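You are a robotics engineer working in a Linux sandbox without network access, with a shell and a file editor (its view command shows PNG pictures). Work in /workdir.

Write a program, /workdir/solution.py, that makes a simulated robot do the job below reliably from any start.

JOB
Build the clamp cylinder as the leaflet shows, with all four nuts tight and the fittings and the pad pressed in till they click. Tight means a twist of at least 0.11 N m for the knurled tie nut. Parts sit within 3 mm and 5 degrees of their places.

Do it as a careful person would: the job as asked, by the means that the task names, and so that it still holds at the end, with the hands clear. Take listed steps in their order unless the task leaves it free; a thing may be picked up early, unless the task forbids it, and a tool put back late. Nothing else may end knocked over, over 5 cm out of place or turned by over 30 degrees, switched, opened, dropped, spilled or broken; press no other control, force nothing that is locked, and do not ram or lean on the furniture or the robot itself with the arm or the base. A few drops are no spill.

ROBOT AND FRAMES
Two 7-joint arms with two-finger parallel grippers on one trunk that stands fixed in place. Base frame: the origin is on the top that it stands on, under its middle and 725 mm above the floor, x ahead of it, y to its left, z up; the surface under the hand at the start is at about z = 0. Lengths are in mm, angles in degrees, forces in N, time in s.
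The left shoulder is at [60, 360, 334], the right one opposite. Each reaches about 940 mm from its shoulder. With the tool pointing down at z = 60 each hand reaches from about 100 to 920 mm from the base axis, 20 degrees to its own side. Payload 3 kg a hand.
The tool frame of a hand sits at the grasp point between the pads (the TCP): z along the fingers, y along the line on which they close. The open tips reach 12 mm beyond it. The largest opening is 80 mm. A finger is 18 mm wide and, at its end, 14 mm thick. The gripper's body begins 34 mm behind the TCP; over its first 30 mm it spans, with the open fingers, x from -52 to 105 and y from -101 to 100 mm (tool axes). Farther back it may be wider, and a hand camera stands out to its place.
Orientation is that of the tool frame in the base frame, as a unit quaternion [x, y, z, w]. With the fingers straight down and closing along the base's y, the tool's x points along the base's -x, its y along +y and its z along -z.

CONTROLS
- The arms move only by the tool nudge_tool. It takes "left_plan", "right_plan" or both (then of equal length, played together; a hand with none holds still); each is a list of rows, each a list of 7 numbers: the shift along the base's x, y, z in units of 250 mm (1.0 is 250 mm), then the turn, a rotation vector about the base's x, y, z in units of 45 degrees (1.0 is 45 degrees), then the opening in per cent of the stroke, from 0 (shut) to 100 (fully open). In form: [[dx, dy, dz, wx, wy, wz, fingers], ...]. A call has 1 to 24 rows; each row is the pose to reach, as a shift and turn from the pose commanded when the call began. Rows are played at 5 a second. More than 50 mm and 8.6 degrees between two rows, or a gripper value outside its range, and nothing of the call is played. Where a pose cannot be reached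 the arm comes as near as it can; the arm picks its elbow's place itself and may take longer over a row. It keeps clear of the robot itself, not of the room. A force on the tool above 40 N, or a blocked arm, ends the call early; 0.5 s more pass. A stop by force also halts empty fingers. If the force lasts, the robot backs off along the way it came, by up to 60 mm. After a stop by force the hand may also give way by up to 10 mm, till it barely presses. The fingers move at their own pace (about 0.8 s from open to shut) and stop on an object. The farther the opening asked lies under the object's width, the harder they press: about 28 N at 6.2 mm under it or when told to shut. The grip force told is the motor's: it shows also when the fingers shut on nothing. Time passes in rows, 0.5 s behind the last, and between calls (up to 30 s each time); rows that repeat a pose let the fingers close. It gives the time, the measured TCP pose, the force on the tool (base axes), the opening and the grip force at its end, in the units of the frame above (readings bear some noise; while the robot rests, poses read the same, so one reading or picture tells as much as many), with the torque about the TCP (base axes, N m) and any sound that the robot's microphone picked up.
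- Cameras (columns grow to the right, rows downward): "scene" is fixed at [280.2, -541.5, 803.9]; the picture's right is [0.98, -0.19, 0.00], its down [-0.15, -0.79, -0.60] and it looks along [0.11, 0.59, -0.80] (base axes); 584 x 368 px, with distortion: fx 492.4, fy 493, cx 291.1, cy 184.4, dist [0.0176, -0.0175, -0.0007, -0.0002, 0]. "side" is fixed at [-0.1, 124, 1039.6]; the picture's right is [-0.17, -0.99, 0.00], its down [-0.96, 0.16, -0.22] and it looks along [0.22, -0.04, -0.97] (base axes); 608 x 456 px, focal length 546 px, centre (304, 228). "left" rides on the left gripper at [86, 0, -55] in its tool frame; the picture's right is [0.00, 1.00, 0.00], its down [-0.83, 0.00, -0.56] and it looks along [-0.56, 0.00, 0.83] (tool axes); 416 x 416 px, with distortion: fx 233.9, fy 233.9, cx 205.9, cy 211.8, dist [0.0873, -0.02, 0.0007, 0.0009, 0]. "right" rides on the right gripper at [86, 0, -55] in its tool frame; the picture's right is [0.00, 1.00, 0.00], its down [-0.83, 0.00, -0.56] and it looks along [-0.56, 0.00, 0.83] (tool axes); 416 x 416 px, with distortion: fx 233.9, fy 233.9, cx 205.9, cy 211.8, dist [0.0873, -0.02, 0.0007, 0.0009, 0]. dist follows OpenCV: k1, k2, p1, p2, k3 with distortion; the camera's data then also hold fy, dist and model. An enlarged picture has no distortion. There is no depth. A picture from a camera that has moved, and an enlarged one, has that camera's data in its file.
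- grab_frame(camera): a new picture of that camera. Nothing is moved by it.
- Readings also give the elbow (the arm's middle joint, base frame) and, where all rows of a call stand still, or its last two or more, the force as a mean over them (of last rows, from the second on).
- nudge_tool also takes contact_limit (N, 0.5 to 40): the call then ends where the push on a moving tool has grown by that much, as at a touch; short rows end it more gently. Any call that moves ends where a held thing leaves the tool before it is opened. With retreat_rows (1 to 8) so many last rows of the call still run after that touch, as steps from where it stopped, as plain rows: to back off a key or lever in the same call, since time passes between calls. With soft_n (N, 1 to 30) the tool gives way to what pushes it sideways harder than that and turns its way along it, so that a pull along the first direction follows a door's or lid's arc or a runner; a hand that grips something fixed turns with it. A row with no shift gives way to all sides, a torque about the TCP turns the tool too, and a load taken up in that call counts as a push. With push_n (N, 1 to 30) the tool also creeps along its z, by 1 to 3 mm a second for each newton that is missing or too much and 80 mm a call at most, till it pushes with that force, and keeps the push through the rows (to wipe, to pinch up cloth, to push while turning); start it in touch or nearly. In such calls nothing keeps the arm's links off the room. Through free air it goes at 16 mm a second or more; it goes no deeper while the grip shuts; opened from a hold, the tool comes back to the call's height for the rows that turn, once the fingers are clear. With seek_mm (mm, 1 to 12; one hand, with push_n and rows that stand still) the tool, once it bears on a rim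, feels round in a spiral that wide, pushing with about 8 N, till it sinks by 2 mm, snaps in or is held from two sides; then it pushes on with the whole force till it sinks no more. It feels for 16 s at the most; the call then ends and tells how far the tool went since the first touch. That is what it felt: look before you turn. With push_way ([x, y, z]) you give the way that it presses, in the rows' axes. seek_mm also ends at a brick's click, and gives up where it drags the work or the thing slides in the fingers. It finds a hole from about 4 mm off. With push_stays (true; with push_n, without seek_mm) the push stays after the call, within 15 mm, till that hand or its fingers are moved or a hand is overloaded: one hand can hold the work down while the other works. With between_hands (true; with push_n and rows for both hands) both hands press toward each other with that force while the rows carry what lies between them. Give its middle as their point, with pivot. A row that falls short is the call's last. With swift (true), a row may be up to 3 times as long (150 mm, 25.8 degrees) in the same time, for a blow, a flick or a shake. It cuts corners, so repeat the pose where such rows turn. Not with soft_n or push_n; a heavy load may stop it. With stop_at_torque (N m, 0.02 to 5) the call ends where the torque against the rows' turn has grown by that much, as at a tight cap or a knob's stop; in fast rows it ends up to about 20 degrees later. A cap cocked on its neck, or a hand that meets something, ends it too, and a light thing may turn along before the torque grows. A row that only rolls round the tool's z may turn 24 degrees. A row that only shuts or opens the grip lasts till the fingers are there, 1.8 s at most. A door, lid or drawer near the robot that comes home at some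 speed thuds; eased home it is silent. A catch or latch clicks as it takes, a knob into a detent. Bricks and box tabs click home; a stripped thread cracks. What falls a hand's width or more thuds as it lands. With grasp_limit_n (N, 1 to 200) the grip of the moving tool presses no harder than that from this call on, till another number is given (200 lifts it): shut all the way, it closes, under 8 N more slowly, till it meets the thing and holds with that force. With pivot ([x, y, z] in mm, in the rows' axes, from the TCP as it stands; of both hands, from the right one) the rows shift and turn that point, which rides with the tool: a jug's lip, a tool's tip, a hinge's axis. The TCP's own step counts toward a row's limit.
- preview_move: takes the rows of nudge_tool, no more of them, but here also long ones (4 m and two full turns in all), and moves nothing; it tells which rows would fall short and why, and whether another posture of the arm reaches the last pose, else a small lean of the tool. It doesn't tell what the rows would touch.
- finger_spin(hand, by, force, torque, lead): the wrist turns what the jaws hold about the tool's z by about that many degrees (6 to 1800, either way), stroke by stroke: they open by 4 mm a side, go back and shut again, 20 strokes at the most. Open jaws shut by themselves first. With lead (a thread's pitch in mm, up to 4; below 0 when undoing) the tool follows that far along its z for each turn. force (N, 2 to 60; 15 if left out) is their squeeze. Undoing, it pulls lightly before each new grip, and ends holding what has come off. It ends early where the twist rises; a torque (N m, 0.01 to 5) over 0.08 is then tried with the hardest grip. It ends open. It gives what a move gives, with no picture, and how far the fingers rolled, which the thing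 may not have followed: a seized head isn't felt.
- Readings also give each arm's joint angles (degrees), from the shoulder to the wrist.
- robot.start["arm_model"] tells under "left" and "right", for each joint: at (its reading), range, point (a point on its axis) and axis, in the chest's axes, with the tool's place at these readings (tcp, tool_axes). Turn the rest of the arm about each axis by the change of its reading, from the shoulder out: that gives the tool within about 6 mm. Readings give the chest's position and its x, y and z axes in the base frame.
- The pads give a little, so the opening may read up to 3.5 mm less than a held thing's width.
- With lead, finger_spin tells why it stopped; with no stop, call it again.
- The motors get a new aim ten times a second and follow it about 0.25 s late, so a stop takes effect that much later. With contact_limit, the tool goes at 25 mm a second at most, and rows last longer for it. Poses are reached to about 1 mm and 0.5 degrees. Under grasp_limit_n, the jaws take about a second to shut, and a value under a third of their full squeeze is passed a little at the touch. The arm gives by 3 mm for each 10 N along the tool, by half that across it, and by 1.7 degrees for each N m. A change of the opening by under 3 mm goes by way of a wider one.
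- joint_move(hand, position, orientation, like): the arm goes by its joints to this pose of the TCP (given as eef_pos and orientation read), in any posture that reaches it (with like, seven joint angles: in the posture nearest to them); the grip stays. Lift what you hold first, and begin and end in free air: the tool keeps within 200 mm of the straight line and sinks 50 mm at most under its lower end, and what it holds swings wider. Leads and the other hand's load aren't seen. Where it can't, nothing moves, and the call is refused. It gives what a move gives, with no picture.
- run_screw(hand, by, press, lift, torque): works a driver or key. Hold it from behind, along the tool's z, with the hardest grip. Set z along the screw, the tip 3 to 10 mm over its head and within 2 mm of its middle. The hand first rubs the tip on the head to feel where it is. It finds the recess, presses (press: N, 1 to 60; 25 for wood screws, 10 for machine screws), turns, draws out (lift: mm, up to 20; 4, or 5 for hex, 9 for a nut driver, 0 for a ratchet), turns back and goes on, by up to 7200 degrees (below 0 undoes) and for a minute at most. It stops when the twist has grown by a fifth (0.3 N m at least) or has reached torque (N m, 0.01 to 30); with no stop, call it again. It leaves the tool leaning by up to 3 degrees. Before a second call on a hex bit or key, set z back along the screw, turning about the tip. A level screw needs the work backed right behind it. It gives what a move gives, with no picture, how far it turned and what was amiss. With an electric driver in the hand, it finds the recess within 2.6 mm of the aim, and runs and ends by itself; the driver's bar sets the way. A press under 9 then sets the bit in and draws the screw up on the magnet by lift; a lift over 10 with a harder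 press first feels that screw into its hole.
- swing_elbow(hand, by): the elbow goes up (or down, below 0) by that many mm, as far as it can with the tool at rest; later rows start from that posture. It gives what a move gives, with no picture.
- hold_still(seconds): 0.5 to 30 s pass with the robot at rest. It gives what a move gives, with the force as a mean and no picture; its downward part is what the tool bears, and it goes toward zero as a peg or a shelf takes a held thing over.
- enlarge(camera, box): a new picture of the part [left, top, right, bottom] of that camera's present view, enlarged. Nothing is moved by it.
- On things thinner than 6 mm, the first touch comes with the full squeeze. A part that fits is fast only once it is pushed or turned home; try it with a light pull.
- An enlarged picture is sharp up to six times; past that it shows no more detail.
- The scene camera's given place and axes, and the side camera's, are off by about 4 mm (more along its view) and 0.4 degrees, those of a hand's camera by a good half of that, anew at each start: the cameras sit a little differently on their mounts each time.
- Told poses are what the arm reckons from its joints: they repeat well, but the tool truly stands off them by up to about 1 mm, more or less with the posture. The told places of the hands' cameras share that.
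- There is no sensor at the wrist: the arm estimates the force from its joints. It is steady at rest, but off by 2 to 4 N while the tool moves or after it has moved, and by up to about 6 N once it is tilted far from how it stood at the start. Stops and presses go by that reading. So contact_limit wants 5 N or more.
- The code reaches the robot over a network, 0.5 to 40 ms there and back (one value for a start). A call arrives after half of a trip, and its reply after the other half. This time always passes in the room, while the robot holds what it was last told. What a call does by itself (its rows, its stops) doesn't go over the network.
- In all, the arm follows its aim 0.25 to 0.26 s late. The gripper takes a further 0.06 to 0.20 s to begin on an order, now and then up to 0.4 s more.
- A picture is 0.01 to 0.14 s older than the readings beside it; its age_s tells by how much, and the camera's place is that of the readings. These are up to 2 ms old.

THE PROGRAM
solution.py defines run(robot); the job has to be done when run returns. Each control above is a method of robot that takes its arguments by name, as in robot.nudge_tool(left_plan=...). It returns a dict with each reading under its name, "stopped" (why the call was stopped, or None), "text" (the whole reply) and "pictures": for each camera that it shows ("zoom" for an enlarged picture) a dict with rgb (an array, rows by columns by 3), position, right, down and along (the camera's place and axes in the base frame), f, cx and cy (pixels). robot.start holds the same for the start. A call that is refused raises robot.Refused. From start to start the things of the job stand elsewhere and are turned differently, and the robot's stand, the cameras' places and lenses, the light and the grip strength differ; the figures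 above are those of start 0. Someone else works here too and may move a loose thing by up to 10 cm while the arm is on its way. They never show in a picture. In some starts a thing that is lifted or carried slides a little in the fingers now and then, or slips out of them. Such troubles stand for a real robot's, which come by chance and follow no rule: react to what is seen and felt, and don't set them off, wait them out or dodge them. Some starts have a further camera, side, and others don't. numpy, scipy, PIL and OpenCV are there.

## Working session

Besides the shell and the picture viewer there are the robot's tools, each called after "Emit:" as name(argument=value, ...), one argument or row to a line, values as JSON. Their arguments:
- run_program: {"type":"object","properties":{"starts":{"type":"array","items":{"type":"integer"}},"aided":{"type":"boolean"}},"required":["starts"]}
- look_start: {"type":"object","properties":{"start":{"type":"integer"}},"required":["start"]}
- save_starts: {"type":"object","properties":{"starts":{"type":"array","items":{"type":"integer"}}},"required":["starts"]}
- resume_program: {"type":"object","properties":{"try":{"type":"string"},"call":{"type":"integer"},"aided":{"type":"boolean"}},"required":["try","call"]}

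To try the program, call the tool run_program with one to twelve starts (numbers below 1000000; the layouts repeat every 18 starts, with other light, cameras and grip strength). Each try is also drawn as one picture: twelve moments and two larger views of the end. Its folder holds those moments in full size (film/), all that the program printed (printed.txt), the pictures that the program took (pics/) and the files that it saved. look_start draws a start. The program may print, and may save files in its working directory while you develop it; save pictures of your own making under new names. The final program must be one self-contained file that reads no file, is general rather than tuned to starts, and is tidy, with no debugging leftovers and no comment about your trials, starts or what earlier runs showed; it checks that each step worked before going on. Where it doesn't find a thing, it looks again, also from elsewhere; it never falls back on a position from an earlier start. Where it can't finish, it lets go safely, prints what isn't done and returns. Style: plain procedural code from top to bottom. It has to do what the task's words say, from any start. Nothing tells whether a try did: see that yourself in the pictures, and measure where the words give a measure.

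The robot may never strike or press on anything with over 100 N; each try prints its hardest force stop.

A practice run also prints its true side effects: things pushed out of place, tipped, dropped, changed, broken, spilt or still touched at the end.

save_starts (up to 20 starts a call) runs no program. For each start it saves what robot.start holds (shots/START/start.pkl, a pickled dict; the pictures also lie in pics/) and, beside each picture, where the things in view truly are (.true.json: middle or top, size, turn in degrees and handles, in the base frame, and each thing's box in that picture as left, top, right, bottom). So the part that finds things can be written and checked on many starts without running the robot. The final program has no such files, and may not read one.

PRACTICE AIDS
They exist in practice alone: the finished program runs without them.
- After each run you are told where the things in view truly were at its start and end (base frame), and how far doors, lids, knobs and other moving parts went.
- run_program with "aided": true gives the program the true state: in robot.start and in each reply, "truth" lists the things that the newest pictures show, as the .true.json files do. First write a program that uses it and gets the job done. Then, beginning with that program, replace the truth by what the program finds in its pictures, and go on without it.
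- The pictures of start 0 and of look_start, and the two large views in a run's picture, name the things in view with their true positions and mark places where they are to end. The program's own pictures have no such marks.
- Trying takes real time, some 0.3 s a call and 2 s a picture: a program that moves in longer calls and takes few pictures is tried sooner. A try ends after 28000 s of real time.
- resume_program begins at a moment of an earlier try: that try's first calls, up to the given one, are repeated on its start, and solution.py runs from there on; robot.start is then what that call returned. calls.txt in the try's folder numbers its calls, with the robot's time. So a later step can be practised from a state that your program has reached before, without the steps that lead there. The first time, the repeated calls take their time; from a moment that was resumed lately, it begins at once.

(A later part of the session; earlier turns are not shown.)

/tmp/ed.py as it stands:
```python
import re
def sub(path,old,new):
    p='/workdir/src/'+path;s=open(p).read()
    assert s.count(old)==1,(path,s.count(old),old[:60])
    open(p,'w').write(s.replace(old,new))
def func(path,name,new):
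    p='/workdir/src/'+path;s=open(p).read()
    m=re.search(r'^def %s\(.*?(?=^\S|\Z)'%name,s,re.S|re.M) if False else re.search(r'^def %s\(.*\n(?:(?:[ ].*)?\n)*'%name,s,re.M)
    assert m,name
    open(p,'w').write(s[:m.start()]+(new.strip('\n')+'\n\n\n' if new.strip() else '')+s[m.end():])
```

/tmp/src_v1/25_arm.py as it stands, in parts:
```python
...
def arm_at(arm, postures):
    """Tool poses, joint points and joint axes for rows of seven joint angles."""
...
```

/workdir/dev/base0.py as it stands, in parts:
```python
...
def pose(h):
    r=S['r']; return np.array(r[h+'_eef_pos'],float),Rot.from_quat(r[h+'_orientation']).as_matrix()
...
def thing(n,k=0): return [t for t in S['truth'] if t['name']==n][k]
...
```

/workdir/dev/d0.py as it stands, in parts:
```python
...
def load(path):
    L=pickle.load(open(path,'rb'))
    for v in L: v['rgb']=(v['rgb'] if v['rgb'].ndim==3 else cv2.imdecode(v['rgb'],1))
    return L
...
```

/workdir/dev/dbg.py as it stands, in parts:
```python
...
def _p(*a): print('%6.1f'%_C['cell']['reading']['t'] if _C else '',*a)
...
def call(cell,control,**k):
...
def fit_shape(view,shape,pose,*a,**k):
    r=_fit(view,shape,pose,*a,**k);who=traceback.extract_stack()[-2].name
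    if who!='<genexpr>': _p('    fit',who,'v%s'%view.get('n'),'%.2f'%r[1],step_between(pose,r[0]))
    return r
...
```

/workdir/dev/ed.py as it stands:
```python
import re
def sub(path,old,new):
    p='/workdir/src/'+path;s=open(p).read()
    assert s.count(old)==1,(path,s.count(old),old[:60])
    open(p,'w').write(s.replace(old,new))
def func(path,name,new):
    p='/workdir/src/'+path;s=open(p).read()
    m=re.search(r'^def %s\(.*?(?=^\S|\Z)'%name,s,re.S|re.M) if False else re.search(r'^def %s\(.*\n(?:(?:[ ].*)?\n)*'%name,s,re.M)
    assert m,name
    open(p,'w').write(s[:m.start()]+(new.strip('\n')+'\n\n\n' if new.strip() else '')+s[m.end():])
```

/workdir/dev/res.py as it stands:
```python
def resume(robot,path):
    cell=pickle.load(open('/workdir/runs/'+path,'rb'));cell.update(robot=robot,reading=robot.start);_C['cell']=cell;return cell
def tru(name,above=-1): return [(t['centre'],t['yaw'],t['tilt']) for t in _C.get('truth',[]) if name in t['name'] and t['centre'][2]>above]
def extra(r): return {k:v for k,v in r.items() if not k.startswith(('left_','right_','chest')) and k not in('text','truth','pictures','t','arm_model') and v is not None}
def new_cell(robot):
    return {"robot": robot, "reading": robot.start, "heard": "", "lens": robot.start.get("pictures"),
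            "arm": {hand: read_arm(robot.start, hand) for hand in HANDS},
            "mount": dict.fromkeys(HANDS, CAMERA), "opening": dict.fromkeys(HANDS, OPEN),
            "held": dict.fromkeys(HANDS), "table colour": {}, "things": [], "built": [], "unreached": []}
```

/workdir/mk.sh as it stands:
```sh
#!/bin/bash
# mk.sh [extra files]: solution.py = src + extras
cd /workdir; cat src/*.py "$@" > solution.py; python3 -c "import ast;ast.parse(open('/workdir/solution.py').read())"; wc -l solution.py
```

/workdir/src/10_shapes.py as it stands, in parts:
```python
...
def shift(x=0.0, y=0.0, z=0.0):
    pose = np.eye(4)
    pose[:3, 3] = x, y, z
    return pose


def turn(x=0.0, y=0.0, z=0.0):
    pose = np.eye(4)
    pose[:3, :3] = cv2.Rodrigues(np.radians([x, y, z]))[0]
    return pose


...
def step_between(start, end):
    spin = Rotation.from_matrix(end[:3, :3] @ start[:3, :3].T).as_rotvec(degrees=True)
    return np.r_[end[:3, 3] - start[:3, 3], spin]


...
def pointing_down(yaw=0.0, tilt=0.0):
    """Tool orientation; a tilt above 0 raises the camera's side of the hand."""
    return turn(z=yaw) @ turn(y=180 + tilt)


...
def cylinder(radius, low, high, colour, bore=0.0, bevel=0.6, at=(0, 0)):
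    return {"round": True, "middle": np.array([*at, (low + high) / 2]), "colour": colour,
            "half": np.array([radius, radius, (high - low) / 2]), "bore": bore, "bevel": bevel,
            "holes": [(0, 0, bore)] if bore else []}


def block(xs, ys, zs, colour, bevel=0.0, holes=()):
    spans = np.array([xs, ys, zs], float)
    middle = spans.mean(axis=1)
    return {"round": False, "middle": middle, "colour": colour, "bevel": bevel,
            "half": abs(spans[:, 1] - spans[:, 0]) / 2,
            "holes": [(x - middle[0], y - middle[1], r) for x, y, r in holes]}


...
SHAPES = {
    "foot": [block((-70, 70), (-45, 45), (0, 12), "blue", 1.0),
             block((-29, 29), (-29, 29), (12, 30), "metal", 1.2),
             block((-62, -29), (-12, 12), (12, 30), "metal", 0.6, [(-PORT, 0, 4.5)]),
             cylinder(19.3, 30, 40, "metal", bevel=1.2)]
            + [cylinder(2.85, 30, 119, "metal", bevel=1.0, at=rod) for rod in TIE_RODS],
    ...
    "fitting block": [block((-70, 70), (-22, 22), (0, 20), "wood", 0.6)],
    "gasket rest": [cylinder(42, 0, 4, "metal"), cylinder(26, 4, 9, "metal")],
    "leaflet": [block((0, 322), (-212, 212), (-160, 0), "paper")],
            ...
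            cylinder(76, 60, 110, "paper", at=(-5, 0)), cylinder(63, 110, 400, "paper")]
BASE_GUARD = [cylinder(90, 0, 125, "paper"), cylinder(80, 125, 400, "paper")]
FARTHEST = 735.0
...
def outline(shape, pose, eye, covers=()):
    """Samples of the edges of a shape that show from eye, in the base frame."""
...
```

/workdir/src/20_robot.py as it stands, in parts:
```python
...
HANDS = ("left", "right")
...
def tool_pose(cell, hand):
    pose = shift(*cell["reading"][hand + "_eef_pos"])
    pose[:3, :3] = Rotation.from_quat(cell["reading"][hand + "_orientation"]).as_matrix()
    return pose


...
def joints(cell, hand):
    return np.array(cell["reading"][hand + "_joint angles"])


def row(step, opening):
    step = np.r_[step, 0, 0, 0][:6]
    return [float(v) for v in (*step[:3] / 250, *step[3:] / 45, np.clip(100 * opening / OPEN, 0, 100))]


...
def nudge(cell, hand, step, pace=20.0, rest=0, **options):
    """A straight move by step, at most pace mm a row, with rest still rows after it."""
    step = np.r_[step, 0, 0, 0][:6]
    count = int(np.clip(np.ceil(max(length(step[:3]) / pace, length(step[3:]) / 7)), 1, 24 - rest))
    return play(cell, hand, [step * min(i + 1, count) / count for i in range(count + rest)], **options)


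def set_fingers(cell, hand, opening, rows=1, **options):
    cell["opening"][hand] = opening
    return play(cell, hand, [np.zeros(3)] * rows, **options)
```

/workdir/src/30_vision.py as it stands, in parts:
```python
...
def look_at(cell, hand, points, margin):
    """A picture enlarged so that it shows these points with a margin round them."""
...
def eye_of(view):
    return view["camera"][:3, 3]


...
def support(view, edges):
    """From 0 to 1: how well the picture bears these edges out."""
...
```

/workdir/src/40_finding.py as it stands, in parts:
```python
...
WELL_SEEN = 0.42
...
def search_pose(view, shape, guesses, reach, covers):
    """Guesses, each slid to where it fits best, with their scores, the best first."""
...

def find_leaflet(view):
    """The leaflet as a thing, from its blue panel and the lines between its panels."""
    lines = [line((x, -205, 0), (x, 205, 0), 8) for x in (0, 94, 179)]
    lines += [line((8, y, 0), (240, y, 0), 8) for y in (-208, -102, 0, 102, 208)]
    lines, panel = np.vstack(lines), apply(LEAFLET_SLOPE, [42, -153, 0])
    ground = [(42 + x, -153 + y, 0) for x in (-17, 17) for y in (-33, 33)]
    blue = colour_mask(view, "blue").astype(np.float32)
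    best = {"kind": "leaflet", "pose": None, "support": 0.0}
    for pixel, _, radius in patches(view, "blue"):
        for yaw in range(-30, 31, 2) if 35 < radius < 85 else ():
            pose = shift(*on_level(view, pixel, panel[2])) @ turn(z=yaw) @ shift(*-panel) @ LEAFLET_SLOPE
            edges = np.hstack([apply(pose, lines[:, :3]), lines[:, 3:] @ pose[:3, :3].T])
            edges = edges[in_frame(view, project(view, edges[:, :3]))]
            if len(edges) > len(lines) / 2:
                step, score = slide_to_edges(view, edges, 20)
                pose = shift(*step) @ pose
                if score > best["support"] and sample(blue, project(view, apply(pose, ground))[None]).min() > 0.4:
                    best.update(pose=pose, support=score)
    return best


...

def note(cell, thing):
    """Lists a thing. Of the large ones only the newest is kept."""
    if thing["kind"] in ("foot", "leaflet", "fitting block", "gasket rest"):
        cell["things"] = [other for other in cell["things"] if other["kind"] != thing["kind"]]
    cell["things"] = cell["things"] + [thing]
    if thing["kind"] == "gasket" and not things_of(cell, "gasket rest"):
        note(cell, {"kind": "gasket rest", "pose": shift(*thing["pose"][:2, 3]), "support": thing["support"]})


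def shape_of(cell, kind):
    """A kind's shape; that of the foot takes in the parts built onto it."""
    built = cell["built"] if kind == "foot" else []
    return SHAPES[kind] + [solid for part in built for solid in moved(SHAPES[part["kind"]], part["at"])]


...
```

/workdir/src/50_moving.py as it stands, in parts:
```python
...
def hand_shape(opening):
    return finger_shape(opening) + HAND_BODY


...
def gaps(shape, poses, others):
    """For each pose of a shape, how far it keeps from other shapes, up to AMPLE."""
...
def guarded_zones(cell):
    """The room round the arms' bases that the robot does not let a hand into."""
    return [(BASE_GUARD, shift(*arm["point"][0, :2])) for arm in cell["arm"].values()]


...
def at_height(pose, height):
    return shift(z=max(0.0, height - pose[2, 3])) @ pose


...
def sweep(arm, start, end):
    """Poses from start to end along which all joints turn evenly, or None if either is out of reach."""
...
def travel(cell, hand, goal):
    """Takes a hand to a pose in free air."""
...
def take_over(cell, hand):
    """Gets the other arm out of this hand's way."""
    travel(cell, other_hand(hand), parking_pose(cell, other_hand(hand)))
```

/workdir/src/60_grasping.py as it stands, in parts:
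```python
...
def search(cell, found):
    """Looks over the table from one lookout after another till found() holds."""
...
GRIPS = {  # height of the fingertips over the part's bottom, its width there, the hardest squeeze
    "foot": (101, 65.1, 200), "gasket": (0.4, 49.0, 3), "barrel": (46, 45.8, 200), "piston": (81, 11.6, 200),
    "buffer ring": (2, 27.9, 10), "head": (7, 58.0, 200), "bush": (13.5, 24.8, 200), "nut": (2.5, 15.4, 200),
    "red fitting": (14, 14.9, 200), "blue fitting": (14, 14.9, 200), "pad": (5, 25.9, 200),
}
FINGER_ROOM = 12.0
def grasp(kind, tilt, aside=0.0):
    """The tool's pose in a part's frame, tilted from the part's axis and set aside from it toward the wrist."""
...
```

```bash
cd /workdir && grep -h "arm was blocked" runs/025_start14/calls.txt | head -3 | cut -c1-400; cat dev/t5.py | head -30; cat > dev/p1.py <<'E'

def _run(robot):
    import re
    cell=_C['cell']=new_cell(robot)
    for hand in HANDS: nudge(cell, hand, [0, 0, 390 - tool_pose(cell, hand)[2, 3]], 45)
    def probe(hand,kind,pose,cands):
        base=cell['arm'][HANDS[int(pose[1,3]<0)]]['point'][0,:2]
        set_fingers(cell,hand,GRIPS[kind][1]+FINGER_ROOM)
        for name,T in cands:
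            back=shift(*-T[:3,2]*120)@shift(z=40)@T
            S=tool_pose(cell,hand);P=[back,shift(*-T[:3,2]*60)@shift(z=20)@T,shift(z=15)@T,T,shift(z=40)@T,shift(z=80)@T]
            pre=sweep(cell['arm'][hand],S,at_height(back,300)) or []
            P=pre[2::3]+P
            r=robot.preview_move(**{hand+'_plan':[row(step_between(S,p),cell['opening'][hand]) for p in P]})
            t=r['text'];n=len(P)-6
            _p(name,'lee %.0f'%gaps(hand_shape(cell['opening'][hand]),[T],guarded_zones(cell))[0],'OK' if 'every row' in t else (n,re.sub(r'\s+',' ',t)[:330]))
    def tuck(hand,q):
        T=arm_at(cell['arm'][hand],np.array([q],float))[0][0]
        call(cell,'joint_move',hand=hand,position=T[:3,3].tolist(),orientation=Rotation.from_matrix(T[:3,:3]).as_quat().tolist(),like=list(q))
    B=shift(167,315);kind='buffer ring'
    c14=[]
    for tilt in (-30,51.5):
        for d in (-20,0,20):
            c14.append(('buf %s %s'%(tilt,d),B@turn(z=-23+d+180*(tilt<0))@shift(z=2.5)@grasp(kind,tilt,4)))
    take_over(cell,'right');travel(cell,'right',shift(420,100,330)@pointing_down(40))
    probe('right',kind,B,c14)
    tuck('left',[-45,0,0,130,0,50,0]);tuck('left',[40,0,-85,130,0,50,0])
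    probe('right',kind,B,c14)
    tuck('left',[-45,0,0,130,0,50,0])
    H=shift(74,-139)@turn(z=153)
    c5=[('head %s %s'%(tilt,x),H@shift(x)@turn(z=180*(tilt>0))@grasp('head',tilt)) for tilt,x in((0,0),(24,0),(42,0),(42,16),(-28,0))]
    take_over(cell,'left');travel(cell,'left',shift(420,0,330)@pointing_down(-40))
    probe('left','head',H,c5)
    tuck('right',[-45,0,0,130,0,50,0]);tuck('right',[40,0,-85,130,0,50,0])
    probe('left','head',H,c5)
E
./mk.sh dev/dbg.py dev/res.py dev/p1.py
```

```text
exec(open('/workdir/dev/d0.py').read())
import re,collections
o,arms=pickle.load(open('/workdir/runs/023_start5/probe.pkl','rb'))
D=[]
for h,P,r,oj in o:
    m=re.search(r'\(row (\d+): ([^;]*);',r['text'])
    k=int(m.group(1))-8 if m else 16
    D.append((h,P,k,m.group(2) if m else r['text'][:30],oj))
if __name__=='__main__':
  print(collections.Counter((d[3],'early' if d[2]<1 else 'in') for d in D))
  hs=hand_shape(50);groups={'fing':hs[:8],**{'b%d'%i:[s] for i,s in enumerate(HAND_BODY)}}
  R=collections.defaultdict(list)
  for h,P,k,why,oj in D:
    if k<1: continue
    p=P[min(k,15)];obs={'p%d'%i:([s],shift()) for i,s in enumerate(POST)}
    obs['own']=(ARM_BASE,shift(*arms[h]['point'][0,:2]));obs['oth']=(ARM_BASE,shift(*arms[other_hand(h)]['point'][0,:2]))
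    q=postures_for(arms[h],[p])[0];mid,rad=arm_balls(arms[h],q);G=[]
    for on,(s,at) in obs.items():
        for gn,g in groups.items():
            G.append((min(distance_to(s,at,apply(p,rim_points(g,4))).min(),distance_to(g,p,apply(at,rim_points(s,4))).min()),gn,on))
        for i in range(3,7): G.append((distance_to(s,at,mid[0,i:i+1])[0]-rad[i],'ball%d'%i,on))
    g=min(G);R[(why[-12:],g[1],g[2])].append(int(g[0]))
  for k in sorted(R): print(k,sorted(R[k]))
1811 solution.py
```

Emit:
run_program(
  starts=[14],
)

```text
start 14: the program ran to its end; ended at 34 s after 39 calls; force stops 0; side effects: none; picture: runs/026_start14/film.png
truly, at the start (base frame, mm): cylinder foot middle [312.0, 285.0, 60.0], turned 3.0 degrees; barrel gasket middle [303.0, 394.0, 14.0], turned -121.0 degrees; cylinder barrel middle [380.0, 556.0, 30.0], turned -177.0 degrees; piston middle [318.0, 170.0, 50.0], turned 75.0 degrees; buffer ring middle [167.0, 315.0, 5.0], turned -43.0 degrees; cylinder head middle [100.0, 121.0, 10.0], turned 140.0 degrees; rod bush middle [459.0, 180.0, 11.0], turned 16.0 degrees; knurled tie nut middle [281.0, 85.0, 7.0], turned 76.0 degrees; knurled tie nut middle [490.0, -92.0, 7.0], turned 163.0 degrees; knurled tie nut middle [294.0, -85.0, 7.0], turned 80.0 degrees; knurled tie nut middle [290.0, 16.0, 7.0], turned -168.0 degrees; red air fitting middle [102.0, 199.0, 16.0], turned -162.0 degrees; blue air fitting middle [173.0, 234.0, 16.0], turned 129.0 degrees; pressure pad middle [400.0, 414.0, 9.0], turned -32.0 degrees; fitting block middle [445.0, 50.0, 10.0], turned -90.0 degrees; cylinder leaflet middle [623.0, 393.0, 133.0], turned -89.0 degrees
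truly, at the end (base frame, mm): cylinder foot middle [312.0, 285.0, 60.0], turned 3.0 degrees; barrel gasket middle [303.0, 394.0, 14.0], turned -121.0 degrees; cylinder barrel middle [380.0, 556.0, 30.0], turned -177.0 degrees; piston middle [318.0, 170.0, 50.0], turned 75.0 degrees; buffer ring middle [167.0, 315.0, 5.0], turned -43.0 degrees; cylinder head middle [100.0, 121.0, 10.0], turned 140.0 degrees; rod bush middle [459.0, 180.0, 11.0], turned 16.0 degrees; knurled tie nut middle [281.0, 85.0, 7.0], turned 76.0 degrees; knurled tie nut middle [490.0, -92.0, 7.0], turned 163.0 degrees; knurled tie nut middle [294.0, -85.0, 7.0], turned 80.0 degrees; knurled tie nut middle [290.0, 16.0, 7.0], turned -168.0 degrees; red air fitting middle [102.0, 199.0, 16.0], turned -162.0 degrees; blue air fitting middle [173.0, 234.0, 16.0], turned 129.0 degrees; pressure pad middle [400.0, 414.0, 9.0], turned -32.0 degrees; fitting block middle [445.0, 50.0, 10.0], turned -90.0 degrees
                                                                                                                                                                                                                                                                                                                                                                                                                                                                                                                                                                                                                                                                                                                                                                                                                                                                                                                                                                                                                                                                                                                                                                                                                                                                                                                                                                                                                                                         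                                                                                                                                                                                                                                                                                                                                                                                                                                                                                                                                                                                                                                                                                                                                                                                                                                                                                                                                                                                                                                                                                                              
END t=34 real=56 built=0 []
```

```bash
cd /workdir && cut -c1-330 runs/026_start14/printed.txt | grep -v route | head -50 | tr -s ' '
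```

```text
 1.2 #1 l nudge 1 [425.7, 524.5, 389.9] F [-1.5, -1.6, 1.7] w 80.0 0.0 [-22 -28 -1 138 0 69 -23] 
 2.2 #2 r nudge 2 [484.8, 9.2, 390.3] F [0.2, 0.6, -2.7] w 80.0 0.1 [ 35 0 5 109 0 70 41] 
 4.4 #3 l nudge 8 [249.4, 630.3, 399.9] F [0.5, -1.2, -0.4] w 80.0 0.1 [-44 -42 -8 146 -5 75 5] 
 6.1 #4 r nudge 6 [420.5, 100.0, 330.1] F [0.1, -0.2, -0.6] w 80.0 0.1 [ 40 6 11 110 -1 63 13] 
 7.3 #5 r nudge 1 [420.4, 99.9, 330.0] F [-0.1, 0.0, 0.0] w 40.0 0.0 [ 40 6 11 110 -1 63 13] 
 7.3 buf -30 -20 lee 5 (4, "right hand would fall short: row 7, 8, 9, 10 (row 7: the arm would meet the robot's body; short by 19.0 mm and 0.0 degrees; no clear posture reaches the last pose from here; it does with the tool turned by [-19.0, 18.0, 15.0] degrees about the base axes)")
 7.3 buf -30 0 lee 8 (5, "right hand would fall short: row 8, 9, 10, 11 (row 8: the arm would meet the robot's body; short by 9.0 mm and 0.0 degrees; another posture of the arm reaches the last pose)")
 7.3 buf -30 20 lee 5 (6, "right hand would fall short: row 9, 10, 11, 12 (row 9: the arm would meet the robot's body; short by 16.0 mm and 0.0 degrees; no clear posture reaches the last pose from here; it does with the tool turned by [13.0, -1.0, -8.0] degrees about the base axes)")
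 7.3 buf 51.5 -20 lee 5 (4, "right hand would fall short: row 7, 8, 9, 10 (row 7: the arm would meet the robot's body; short by 8.0 mm and 0.0 degrees; no clear posture reaches the last pose from here; it does with the tool turned by [-7.0, 6.0, 12.0] degrees about the base axes)")
 7.3 buf 51.5 0 lee 10 (3, "right hand would fall short: row 7, 8, 9 (row 7: the arm would meet the robot's body; short by 15.0 mm and 0.0 degrees; another posture of the arm reaches the last pose)")
 7.3 buf 51.5 20 lee 5 (3, "right hand would fall short: row 6, 7, 9 (row 6: the arm would meet the robot's body; short by 7.0 mm and 0.0 degrees; no clear posture reaches the last pose from here; it does with the tool turned by [7.0, 10.0, -8.0] degrees about the base axes)")
 9.4 #6 l joint 0 [426.2, 726.2, 259.1] F [1.3, 0.7, -0.3] w 80.0 0.1 [-43 0 -1 129 0 50 0] 
 12.4 #7 l joint 0 [426.0, 726.2, 259.2] F [0.9, 1.1, -0.1] w 80.0 0.1 [-43 0 -1 130 0 49 0] 
 13.2 #8 r nudge 1 [420.4, 100.0, 330.0] F [-0.2, 0.3, -1.1] w 40.0 0.0 [ 40 6 11 110 -1 63 13] 
 13.2 buf -30 -20 lee 5 (4, "right hand would fall short: row 7, 8, 9, 10 (row 7: the arm would meet the robot's body; short by 19.0 mm and 0.0 degrees; no clear posture reaches the last pose from here; it does with the tool turned by [-19.0, 18.0, 15.0] degrees about the base axes)")
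 13.2 buf -30 0 lee 8 (5, "right hand would fall short: row 8, 9, 10, 11 (row 8: the arm would meet the robot's body; short by 9.0 mm and 0.0 degrees; another posture of the arm reaches the last pose)")
 13.2 buf -30 20 lee 5 (6, "right hand would fall short: row 9, 10, 11, 12 (row 9: the arm would meet the robot's body; short by 16.0 mm and 0.0 degrees; no clear posture reaches the last pose from here; it does with the tool turned by [13.0, -1.0, -8.0] degrees about the base axes)")
 13.2 buf 51.5 -20 lee 5 (4, "right hand would fall short: row 7, 8, 9, 10 (row 7: the arm would meet the robot's body; short by 8.0 mm and 0.0 degrees; no clear posture reaches the last pose from here; it does with the tool turned by [-7.0, 6.0, 12.0] degrees about the base axes)")
 13.2 buf 51.5 0 lee 10 (3, "right hand would fall short: row 7, 8, 9 (row 7: the arm would meet the robot's body; short by 15.0 mm and 0.0 degrees; another posture of the arm reaches the last pose)")
 13.2 buf 51.5 20 lee 5 (3, "right hand would fall short: row 6, 7, 9 (row 6: the arm would meet the robot's body; short by 7.0 mm and 0.0 degrees; no clear posture reaches the last pose from here; it does with the tool turned by [7.0, 10.0, -8.0] degrees about the base axes)")
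 14.1 #9 l joint 0 [426.0, 726.2, 259.2] F [1.0, 0.8, 0.0] w 80.0 0.1 [-43 0 -1 130 0 49 0] 
 18.5 #10 r nudge 18 [248.9, -629.9, 399.5] F [0.3, 1.7, -1.5] w 40.0 0.1 [-10 -52 -33 145 -25 82 25] 
 20.5 #11 r joint 0 [249.0, -630.4, 399.7] F [-0.4, 0.7, -1.2] w 40.0 0.0 [-56 -42 0 146 0 75 0] 
 24.8 #12 l nudge 18 [419.5, -0.4, 330.3] F [-0.8, -0.1, 1.5] w 80.0 0.2 [ 0 -8 42 125 6 60 0] 
 26.8 #13 l joint 0 [419.5, -0.2, 330.3] F [0.1, -0.5, 0.6] w 80.0 0.1 [ 43 -6 1 126 0 60 4] 
 28.1 #14 l nudge 1 [419.6, -0.1, 330.3] F [0.7, -1.0, 0.3] w 70.0 0.0 [ 43 -6 1 126 0 60 4] 
 28.1 head 0 0 lee 30 (7, 'left hand would fall short: row 6, 7, 8, 9, 10, 11, 12, 13 (row 6: the arm would meet the other arm; short by 19.0 mm and 8.0 degrees; another posture of the arm reaches the last pose)')
 28.1 head 24 0 lee 15 (3, 'left hand would fall short: row 3, 4, 5, 6, 7, 8, 9 (row 3: the arm would meet the other arm; short by 68.0 mm and 5.0 degrees; another posture of the arm reaches the last pose)')
 28.1 head 42 0 lee 12 (3, 'left hand would fall short: row 3, 4, 5, 6, 7, 8, 9 (row 3: the arm would meet the other arm; short by 56.0 mm and 7.0 degrees; another posture of the arm reaches the last pose)')
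 28.1 head 42 16 lee 14 (3, 'left hand would fall short: row 3, 4, 5, 6, 7, 8, 9 (row 3: the arm would meet the other arm; short by 61.0 mm and 8.0 degrees; another posture of the arm reaches the last pose)')
 28.1 head -28 0 lee 14 (7, 'left hand would fall short: row 7, 8, 9, 10, 11, 12, 13 (row 7: the arm would meet the other arm; short by 38.0 mm and 18.0 degrees; another posture of the arm reaches the last pose)')
 30.3 #15 r joint 0 [427.1, -726.2, 259.5] F [-0.8, 0.2, 0.2] w 40.0 0.0 [-46 0 1 129 0 50 0] 
 33.3 #16 r joint 0 [426.3, -726.0, 259.1] F [-0.9, -0.2, -1.0] w 40.0 0.0 [-46 0 1 130 0 49 0] 
 34.0 #17 l nudge 1 [419.7, -0.2, 330.3] F [-0.7, -1.5, -1.0] w 70.0 0.1 [ 43 -6 1 126 0 60 4] 
 34.0 head 0 0 lee 30 (7, 'left hand would fall short: row 6, 7, 8, 9, 10, 11, 12, 13 (row 6: the arm would meet the other arm; short by 17.0 mm and 7.0 degrees; another posture of the arm reaches the last pose)')
 34.0 head 24 0 lee 15 (3, 'left hand would fall short: row 3, 4, 5, 6, 7, 8, 9 (row 3: the arm would meet the other arm; short by 66.0 mm and 5.0 degrees; another posture of the arm reaches the last pose)')
 34.0 head 42 0 lee 12 (3, 'left hand would fall short: row 3, 4, 5, 6, 7, 8, 9 (row 3: the arm would meet the other arm; short by 55.0 mm and 7.0 degrees; another posture of the arm reaches the last pose)')
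 34.0 head 42 16 lee 14 (3, 'left hand would fall short: row 3, 4, 5, 6, 7, 8, 9 (row 3: the arm would meet the other arm; short by 59.0 mm and 8.0 degrees; another posture of the arm reaches the last pose)')
 34.0 head -28 0 lee 14 (7, 'left hand would fall short: row 7, 8, 9, 10, 11, 12, 13 (row 7: the arm would meet the other arm; short by 37.0 mm and 18.0 degrees; another posture of the arm reaches the last pose)')
 
END t=34 real=56 built=0 []
```

```bash
cd /workdir && cat > dev/p1.py <<'E'

def _run(robot):
    import re
    cell=_C['cell']=new_cell(robot);out=[]
    for hand in HANDS: nudge(cell, hand, [0, 0, 390 - tool_pose(cell, hand)[2, 3]], 45)
    hand='right';cell['opening'][hand]=40
    take_over(cell,'right')
    for tilt in (0,51.5,-30):
      travel(cell,'right',shift(420,100,330)@pointing_down(130 if tilt<0 else -20))
      for b in (23,50,75):
        line=[]
        for z in (0,15,40,80,130,200):
            S=tool_pose(cell,hand);R=[330]+list(np.linspace(215 if tilt==0 else 150,175 if tilt==0 else 100,21)+(0 if z<100 else 1)*np.linspace(70,0,21))
            P=[shift(60,360)@turn(z=-b)@shift(r,0,2.5+z)@turn(z=180*(tilt<0))@grasp('buffer ring',tilt,4) for r in R]
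            t=robot.preview_move(**{hand+'_plan':[row(step_between(S,p),40) for p in P]})['text']
            m=re.search(r'\(row (\d+): ([^;]*);',t);k=int(m.group(1))-1 if m else len(P)
            out.append((tilt,b,z,P,k,t));line.append('z%d:%s%s'%(z,'%.0f'%R[k-1] if k else 'X',m.group(2)[-4:] if m else ''))
        _p(tilt,b,line)
    pickle.dump(out,open('probe.pkl','wb'))
    def tuck(hand,q):
        T=arm_at(cell['arm'][hand],np.array([q],float))[0][0]
        call(cell,'joint_move',hand=hand,position=T[:3,3].tolist(),orientation=Rotation.from_matrix(T[:3,:3]).as_quat().tolist(),like=list(q))
    tuck('left',[10,-25,-50,140,-20,55,0]);tuck('left',[40,-20,-80,135,-25,50,0])
    call(cell,'hold_still',seconds=2);_p(joints(cell,'left'))
E
./mk.sh dev/dbg.py dev/res.py dev/p1.py
```

```text
1800 solution.py
```

Emit:
run_program(
  starts=[14],
  aided=true,
)

```text
start 14: the program ran to its end; ended at 18 s after 62 calls; force stops 0; side effects: none; picture: runs/027_start14/film.png
truly, at the start (base frame, mm): cylinder foot middle [312.0, 285.0, 60.0], turned 3.0 degrees; barrel gasket middle [303.0, 394.0, 14.0], turned -121.0 degrees; cylinder barrel middle [380.0, 556.0, 30.0], turned -177.0 degrees; piston middle [318.0, 170.0, 50.0], turned 75.0 degrees; buffer ring middle [167.0, 315.0, 5.0], turned -43.0 degrees; cylinder head middle [100.0, 121.0, 10.0], turned 140.0 degrees; rod bush middle [459.0, 180.0, 11.0], turned 16.0 degrees; knurled tie nut middle [281.0, 85.0, 7.0], turned 76.0 degrees; knurled tie nut middle [490.0, -92.0, 7.0], turned 163.0 degrees; knurled tie nut middle [294.0, -85.0, 7.0], turned 80.0 degrees; knurled tie nut middle [290.0, 16.0, 7.0], turned -168.0 degrees; red air fitting middle [102.0, 199.0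, 16.0], turned -162.0 degrees; blue air fitting middle [173.0, 234.0, 16.0], turned 129.0 degrees; pressure pad middle [400.0, 414.0, 9.0], turned -32.0 degrees; fitting block middle [445.0, 50.0, 10.0], turned -90.0 degrees; cylinder leaflet middle [623.0, 393.0, 133.0], turned -89.0 degrees
truly, at the end (base frame, mm): cylinder foot middle [312.0, 285.0, 60.0], turned 3.0 degrees; barrel gasket middle [303.0, 394.0, 14.0], turned -121.0 degrees; cylinder barrel middle [380.0, 556.0, 30.0], turned -177.0 degrees; piston middle [318.0, 170.0, 50.0], turned 75.0 degrees; buffer ring middle [167.0, 315.0, 5.0], turned -43.0 degrees; cylinder head middle [100.0, 121.0, 10.0], turned 140.0 degrees; rod bush middle [459.0, 180.0, 11.0], turned 16.0 degrees; knurled tie nut middle [281.0, 85.0, 7.0], turned 76.0 degrees; knurled tie nut middle [490.0, -92.0, 7.0], turned 163.0 degrees; knurled tie nut middle [294.0, -85.0, 7.0], turned 80.0 degrees; knurled tie nut middle [290.0, 16.0, 7.0], turned -168.0 degrees; red air fitting middle [102.0, 199.0, 16.0], turned -162.0 degrees; blue air fitting middle [173.0, 234.0, 16.0], turned 129.0 degrees; pressure pad middle [400.0, 414.0, 9.0], turned -32.0 degrees; fitting block middle [445.0, 50.0, 10.0], turned -90.0 degrees; cylinder leaflet middle [623.0, 393.0, 133.0], turned -89.0 degrees
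                                                                                                                                                                                                                                                                                                                                                                                                                                                                                                                                                                                                                                                                                                                                                                                                                                                                                                                                                                                                                                                                                                                                                                                                                                                                                                                                                                                                                                                                                                                                                                                                                                                                                                                                                                                                                                                                                                                                                                                                                                                                                                                                                                                                                                                                                                                                                                                                                                                                                                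                                                                       
END t=18 real=73 built=0 []
```

```bash
cd /workdir && cut -c1-230 runs/027_start14/printed.txt | grep -v route | head -50 | tr -s ' '
```

```text
 1.2 #1 l nudge 1 [425.7, 524.5, 389.9] F [-1.5, -1.6, 1.7] w 80.0 0.0 [-22 -28 -1 138 0 69 -23] 
 2.2 #2 r nudge 2 [484.8, 9.2, 390.3] F [0.2, 0.6, -2.7] w 80.0 0.1 [ 35 0 5 109 0 70 41] 
 4.3 #3 l nudge 8 [249.5, 630.5, 400.0] F [0.6, -1.3, -0.6] w 80.0 0.1 [-44 -42 -8 146 -5 75 5] 
 5.8 #4 r nudge 3 [420.2, 100.2, 329.8] F [-0.3, -0.6, -1.1] w 40.0 0.0 [ 41 6 10 110 -1 62 72] 
 5.8 0 23 ['z0:211body', 'z15:211body', 'z40:211body', 'z80:199 arm', 'z130:202 arm', 'z200:214 arm']
 5.8 0 50 ['z0:211body', 'z15:211body', 'z40:211body', 'z80:201body', 'z130:197 arm', 'z200:230 arm']
 5.8 0 75 ['z0:330body', 'z15:330body', 'z40:330body', 'z80:330body', 'z130:330body', 'z200:330body']
 5.8 51.5 23 ['z0:115body', 'z15:115body', 'z40:108body', 'z80:108body', 'z130:112body', 'z200:142 arm']
 5.8 51.5 50 ['z0:118body', 'z15:118body', 'z40:108body', 'z80:108 arm', 'z130:112 arm', 'z200:166 arm']
 5.8 51.5 75 ['z0:330body', 'z15:330body', 'z40:108body', 'z80:108body', 'z130:112body', 'z200:160 arm']
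 11.0 #5 r nudge 20 [419.9, 100.0, 330.4] F [0.0, 0.0, -1.9] w 40.0 0.0 [ 33 6 19 110 -2 62 -76] 
 11.0 -30 23 ['z0:118body', 'z15:118body', 'z40:118body', 'z80:108 arm', 'z130:112body', 'z200:130 arm']
 11.0 -30 50 ['z0:120body', 'z15:120body', 'z40:120body', 'z80:110body', 'z130:112body', 'z200:142 arm']
 11.0 -30 75 ['z0:330body', 'z15:120 arm', 'z40:118body', 'z80:108body', 'z130:112body', 'z200:136 arm']
 13.7 #6 l joint 0 [400.3, 660.3, 307.6] F [-1.2, -2.3, -0.2] w 80.0 0.0 [ 11 -25 -50 139 -21 55 0] 
 15.2 #7 l joint 0 [432.0, 686.1, 250.7] F [-0.1, 0.0, -0.8] w 80.0 0.1 [ 39 -18 -79 135 -23 49 -1] 
 17.7 [ 38.9 -18.5 -79.1 135.2 -23.1 49.3 -1.2]
 
END t=18 real=73 built=0 []
```

```bash
cd /workdir && cp -r src /tmp/src_bak1 && cat > /tmp/e.py <<'E'
exec(open('/workdir/dev/ed.py').read())
sub('10_shapes.py','''    "gasket rest": [cylinder(42, 0, 4, "metal"), cylinder(26, 4, 9, "metal")],''',
'''    "gasket rest": [block((-30, 30), (-30, 30), (0, 2), "metal", 0.3)]
                   + [block((side * 20, side * 26), (-12, 12), (2, 12), "metal", 0.8) for side in (-1, 1)],''')
sub('10_shapes.py','BASE_GUARD = [cylinder(90, 0, 125, "paper"), cylinder(80, 125, 400, "paper")]','BASE_GUARD = [cylinder(101, 0, 125, "paper"), cylinder(86, 125, 400, "paper")]')

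# ---- finding
func('40_finding.py','note','''
def note(cell, thing):
    """Lists a thing. Of the large ones only the newest is kept."""
    if thing["kind"] in ("foot", "leaflet", "fitting block", "gasket rest"):
        cell["things"] = [other for other in cell["things"] if other["kind"] != thing["kind"]]
    cell["things"] = cell["things"] + [thing]
''')
sub('40_finding.py','def find_leaflet(view):','''def right_way_round(view, shape, pose, covers):
    """Of the poses that a shape's first block cannot tell apart, the one that suits its second solid best."""
    square = shape[0]["half"][0] == shape[0]["half"][1]
    return max((pose @ turn(z=angle) for angle in range(0, 360, 90 if square else 180)),
               key=lambda pose: support(view, outline(shape[1:2], pose, eye_of(view), [(shape, pose), *covers])))


def check_heading(cell, hand, thing):
    """Takes a picture that shows on which side the head has its lug, or the foot its port."""
    if thing["kind"] in ("head", "foot") and abs(thing["pose"][2, 2]) > 0.9:
        view = look_at(cell, hand, thing["pose"][:3, 3] + [0, 0, 20], 70)
        thing["pose"] = right_way_round(view, shape_of(cell, thing["kind"]), thing["pose"], view["hand"] + view["load"])


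def find_rest(cell, view, gasket):
    """Lists the rest under the gasket, if it lies on it."""
    shape, spot = SHAPES["gasket rest"], shift(*gasket["pose"][:2, 3])
    covers = view["hand"] + [(SHAPES["gasket"], gasket["pose"])]
    pose = search_pose(view, shape, [spot @ turn(z=angle) for angle in range(0, 90, 3)], 8, covers)[0][0]
    pose, borne_out = fit_shape(view, shape, pose, 2, covers=covers)
    if borne_out > 0.8 * WELL_SEEN:
        note(cell, {"kind": "gasket rest", "pose": right_way_round(view, shape, pose, covers), "support": borne_out})


def find_leaflet(view):''')
E
python3 /tmp/e.py; cat > /tmp/a.py <<'E'
exec(open('/workdir/dev/d0.py').read())
for tilt,b,z,P,k,t in pickle.load(open('runs/027_start14/probe.pkl','rb')):
    if k>1 and k<len(P) and b!=75: print(tilt,b,z,gaps(hand_shape(40),P[k-1:k+1],[(BASE_GUARD,shift(60,360))]).round(0),'body' if 'body' in t else 'arm',end=' | ')
E
python3 /tmp/a.py
```

```text
0 23 0 [2. 0.] body | 0 23 15 [2. 0.] body | 0 23 40 [2. 0.] body | 0 23 80 [5. 3.] arm | 0 23 130 [9. 3.] arm | 0 23 200 [20. 14.] arm | 0 50 0 [2. 0.] body | 0 50 15 [2. 0.] body | 0 50 40 [2. 0.] body | 0 50 80 [7. 5.] body | 0 50 130 [ 3. -2.] arm | 0 50 200 [30. 30.] arm | 51.5 23 0 [ 1. -1.] body | 51.5 23 15 [9. 6.] body | 51.5 23 40 [ 1. -1.] body | 51.5 23 80 [ 1. -1.] body | 51.5 23 130 [ 6. -0.] body | 51.5 23 200 [30. 30.] arm | 51.5 50 0 [3. 1.] body | 51.5 50 15 [11.  9.] body | 51.5 50 40 [ 1. -1.] body | 51.5 50 80 [ 1. -1.] arm | 51.5 50 130 [ 6. -0.] arm | 51.5 50 200 [30. 30.] arm | -30 23 0 [-2. -5.] body | -30 23 15 [-2. -5.] body | -30 23 40 [-2. -5.] body | -30 23 80 [3. 0.] arm | -30 23 130 [7. 1.] body | -30 23 200 [25. 19.] arm | -30 50 0 [ 0. -2.] body | -30 50 15 [ 0. -2.] body | -30 50 40 [ 0. -2.] body | -30 50 80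 [5. 3.] body | -30 50 130 [7. 1.] body | -30 50 200 [30. 30.] arm | 
```

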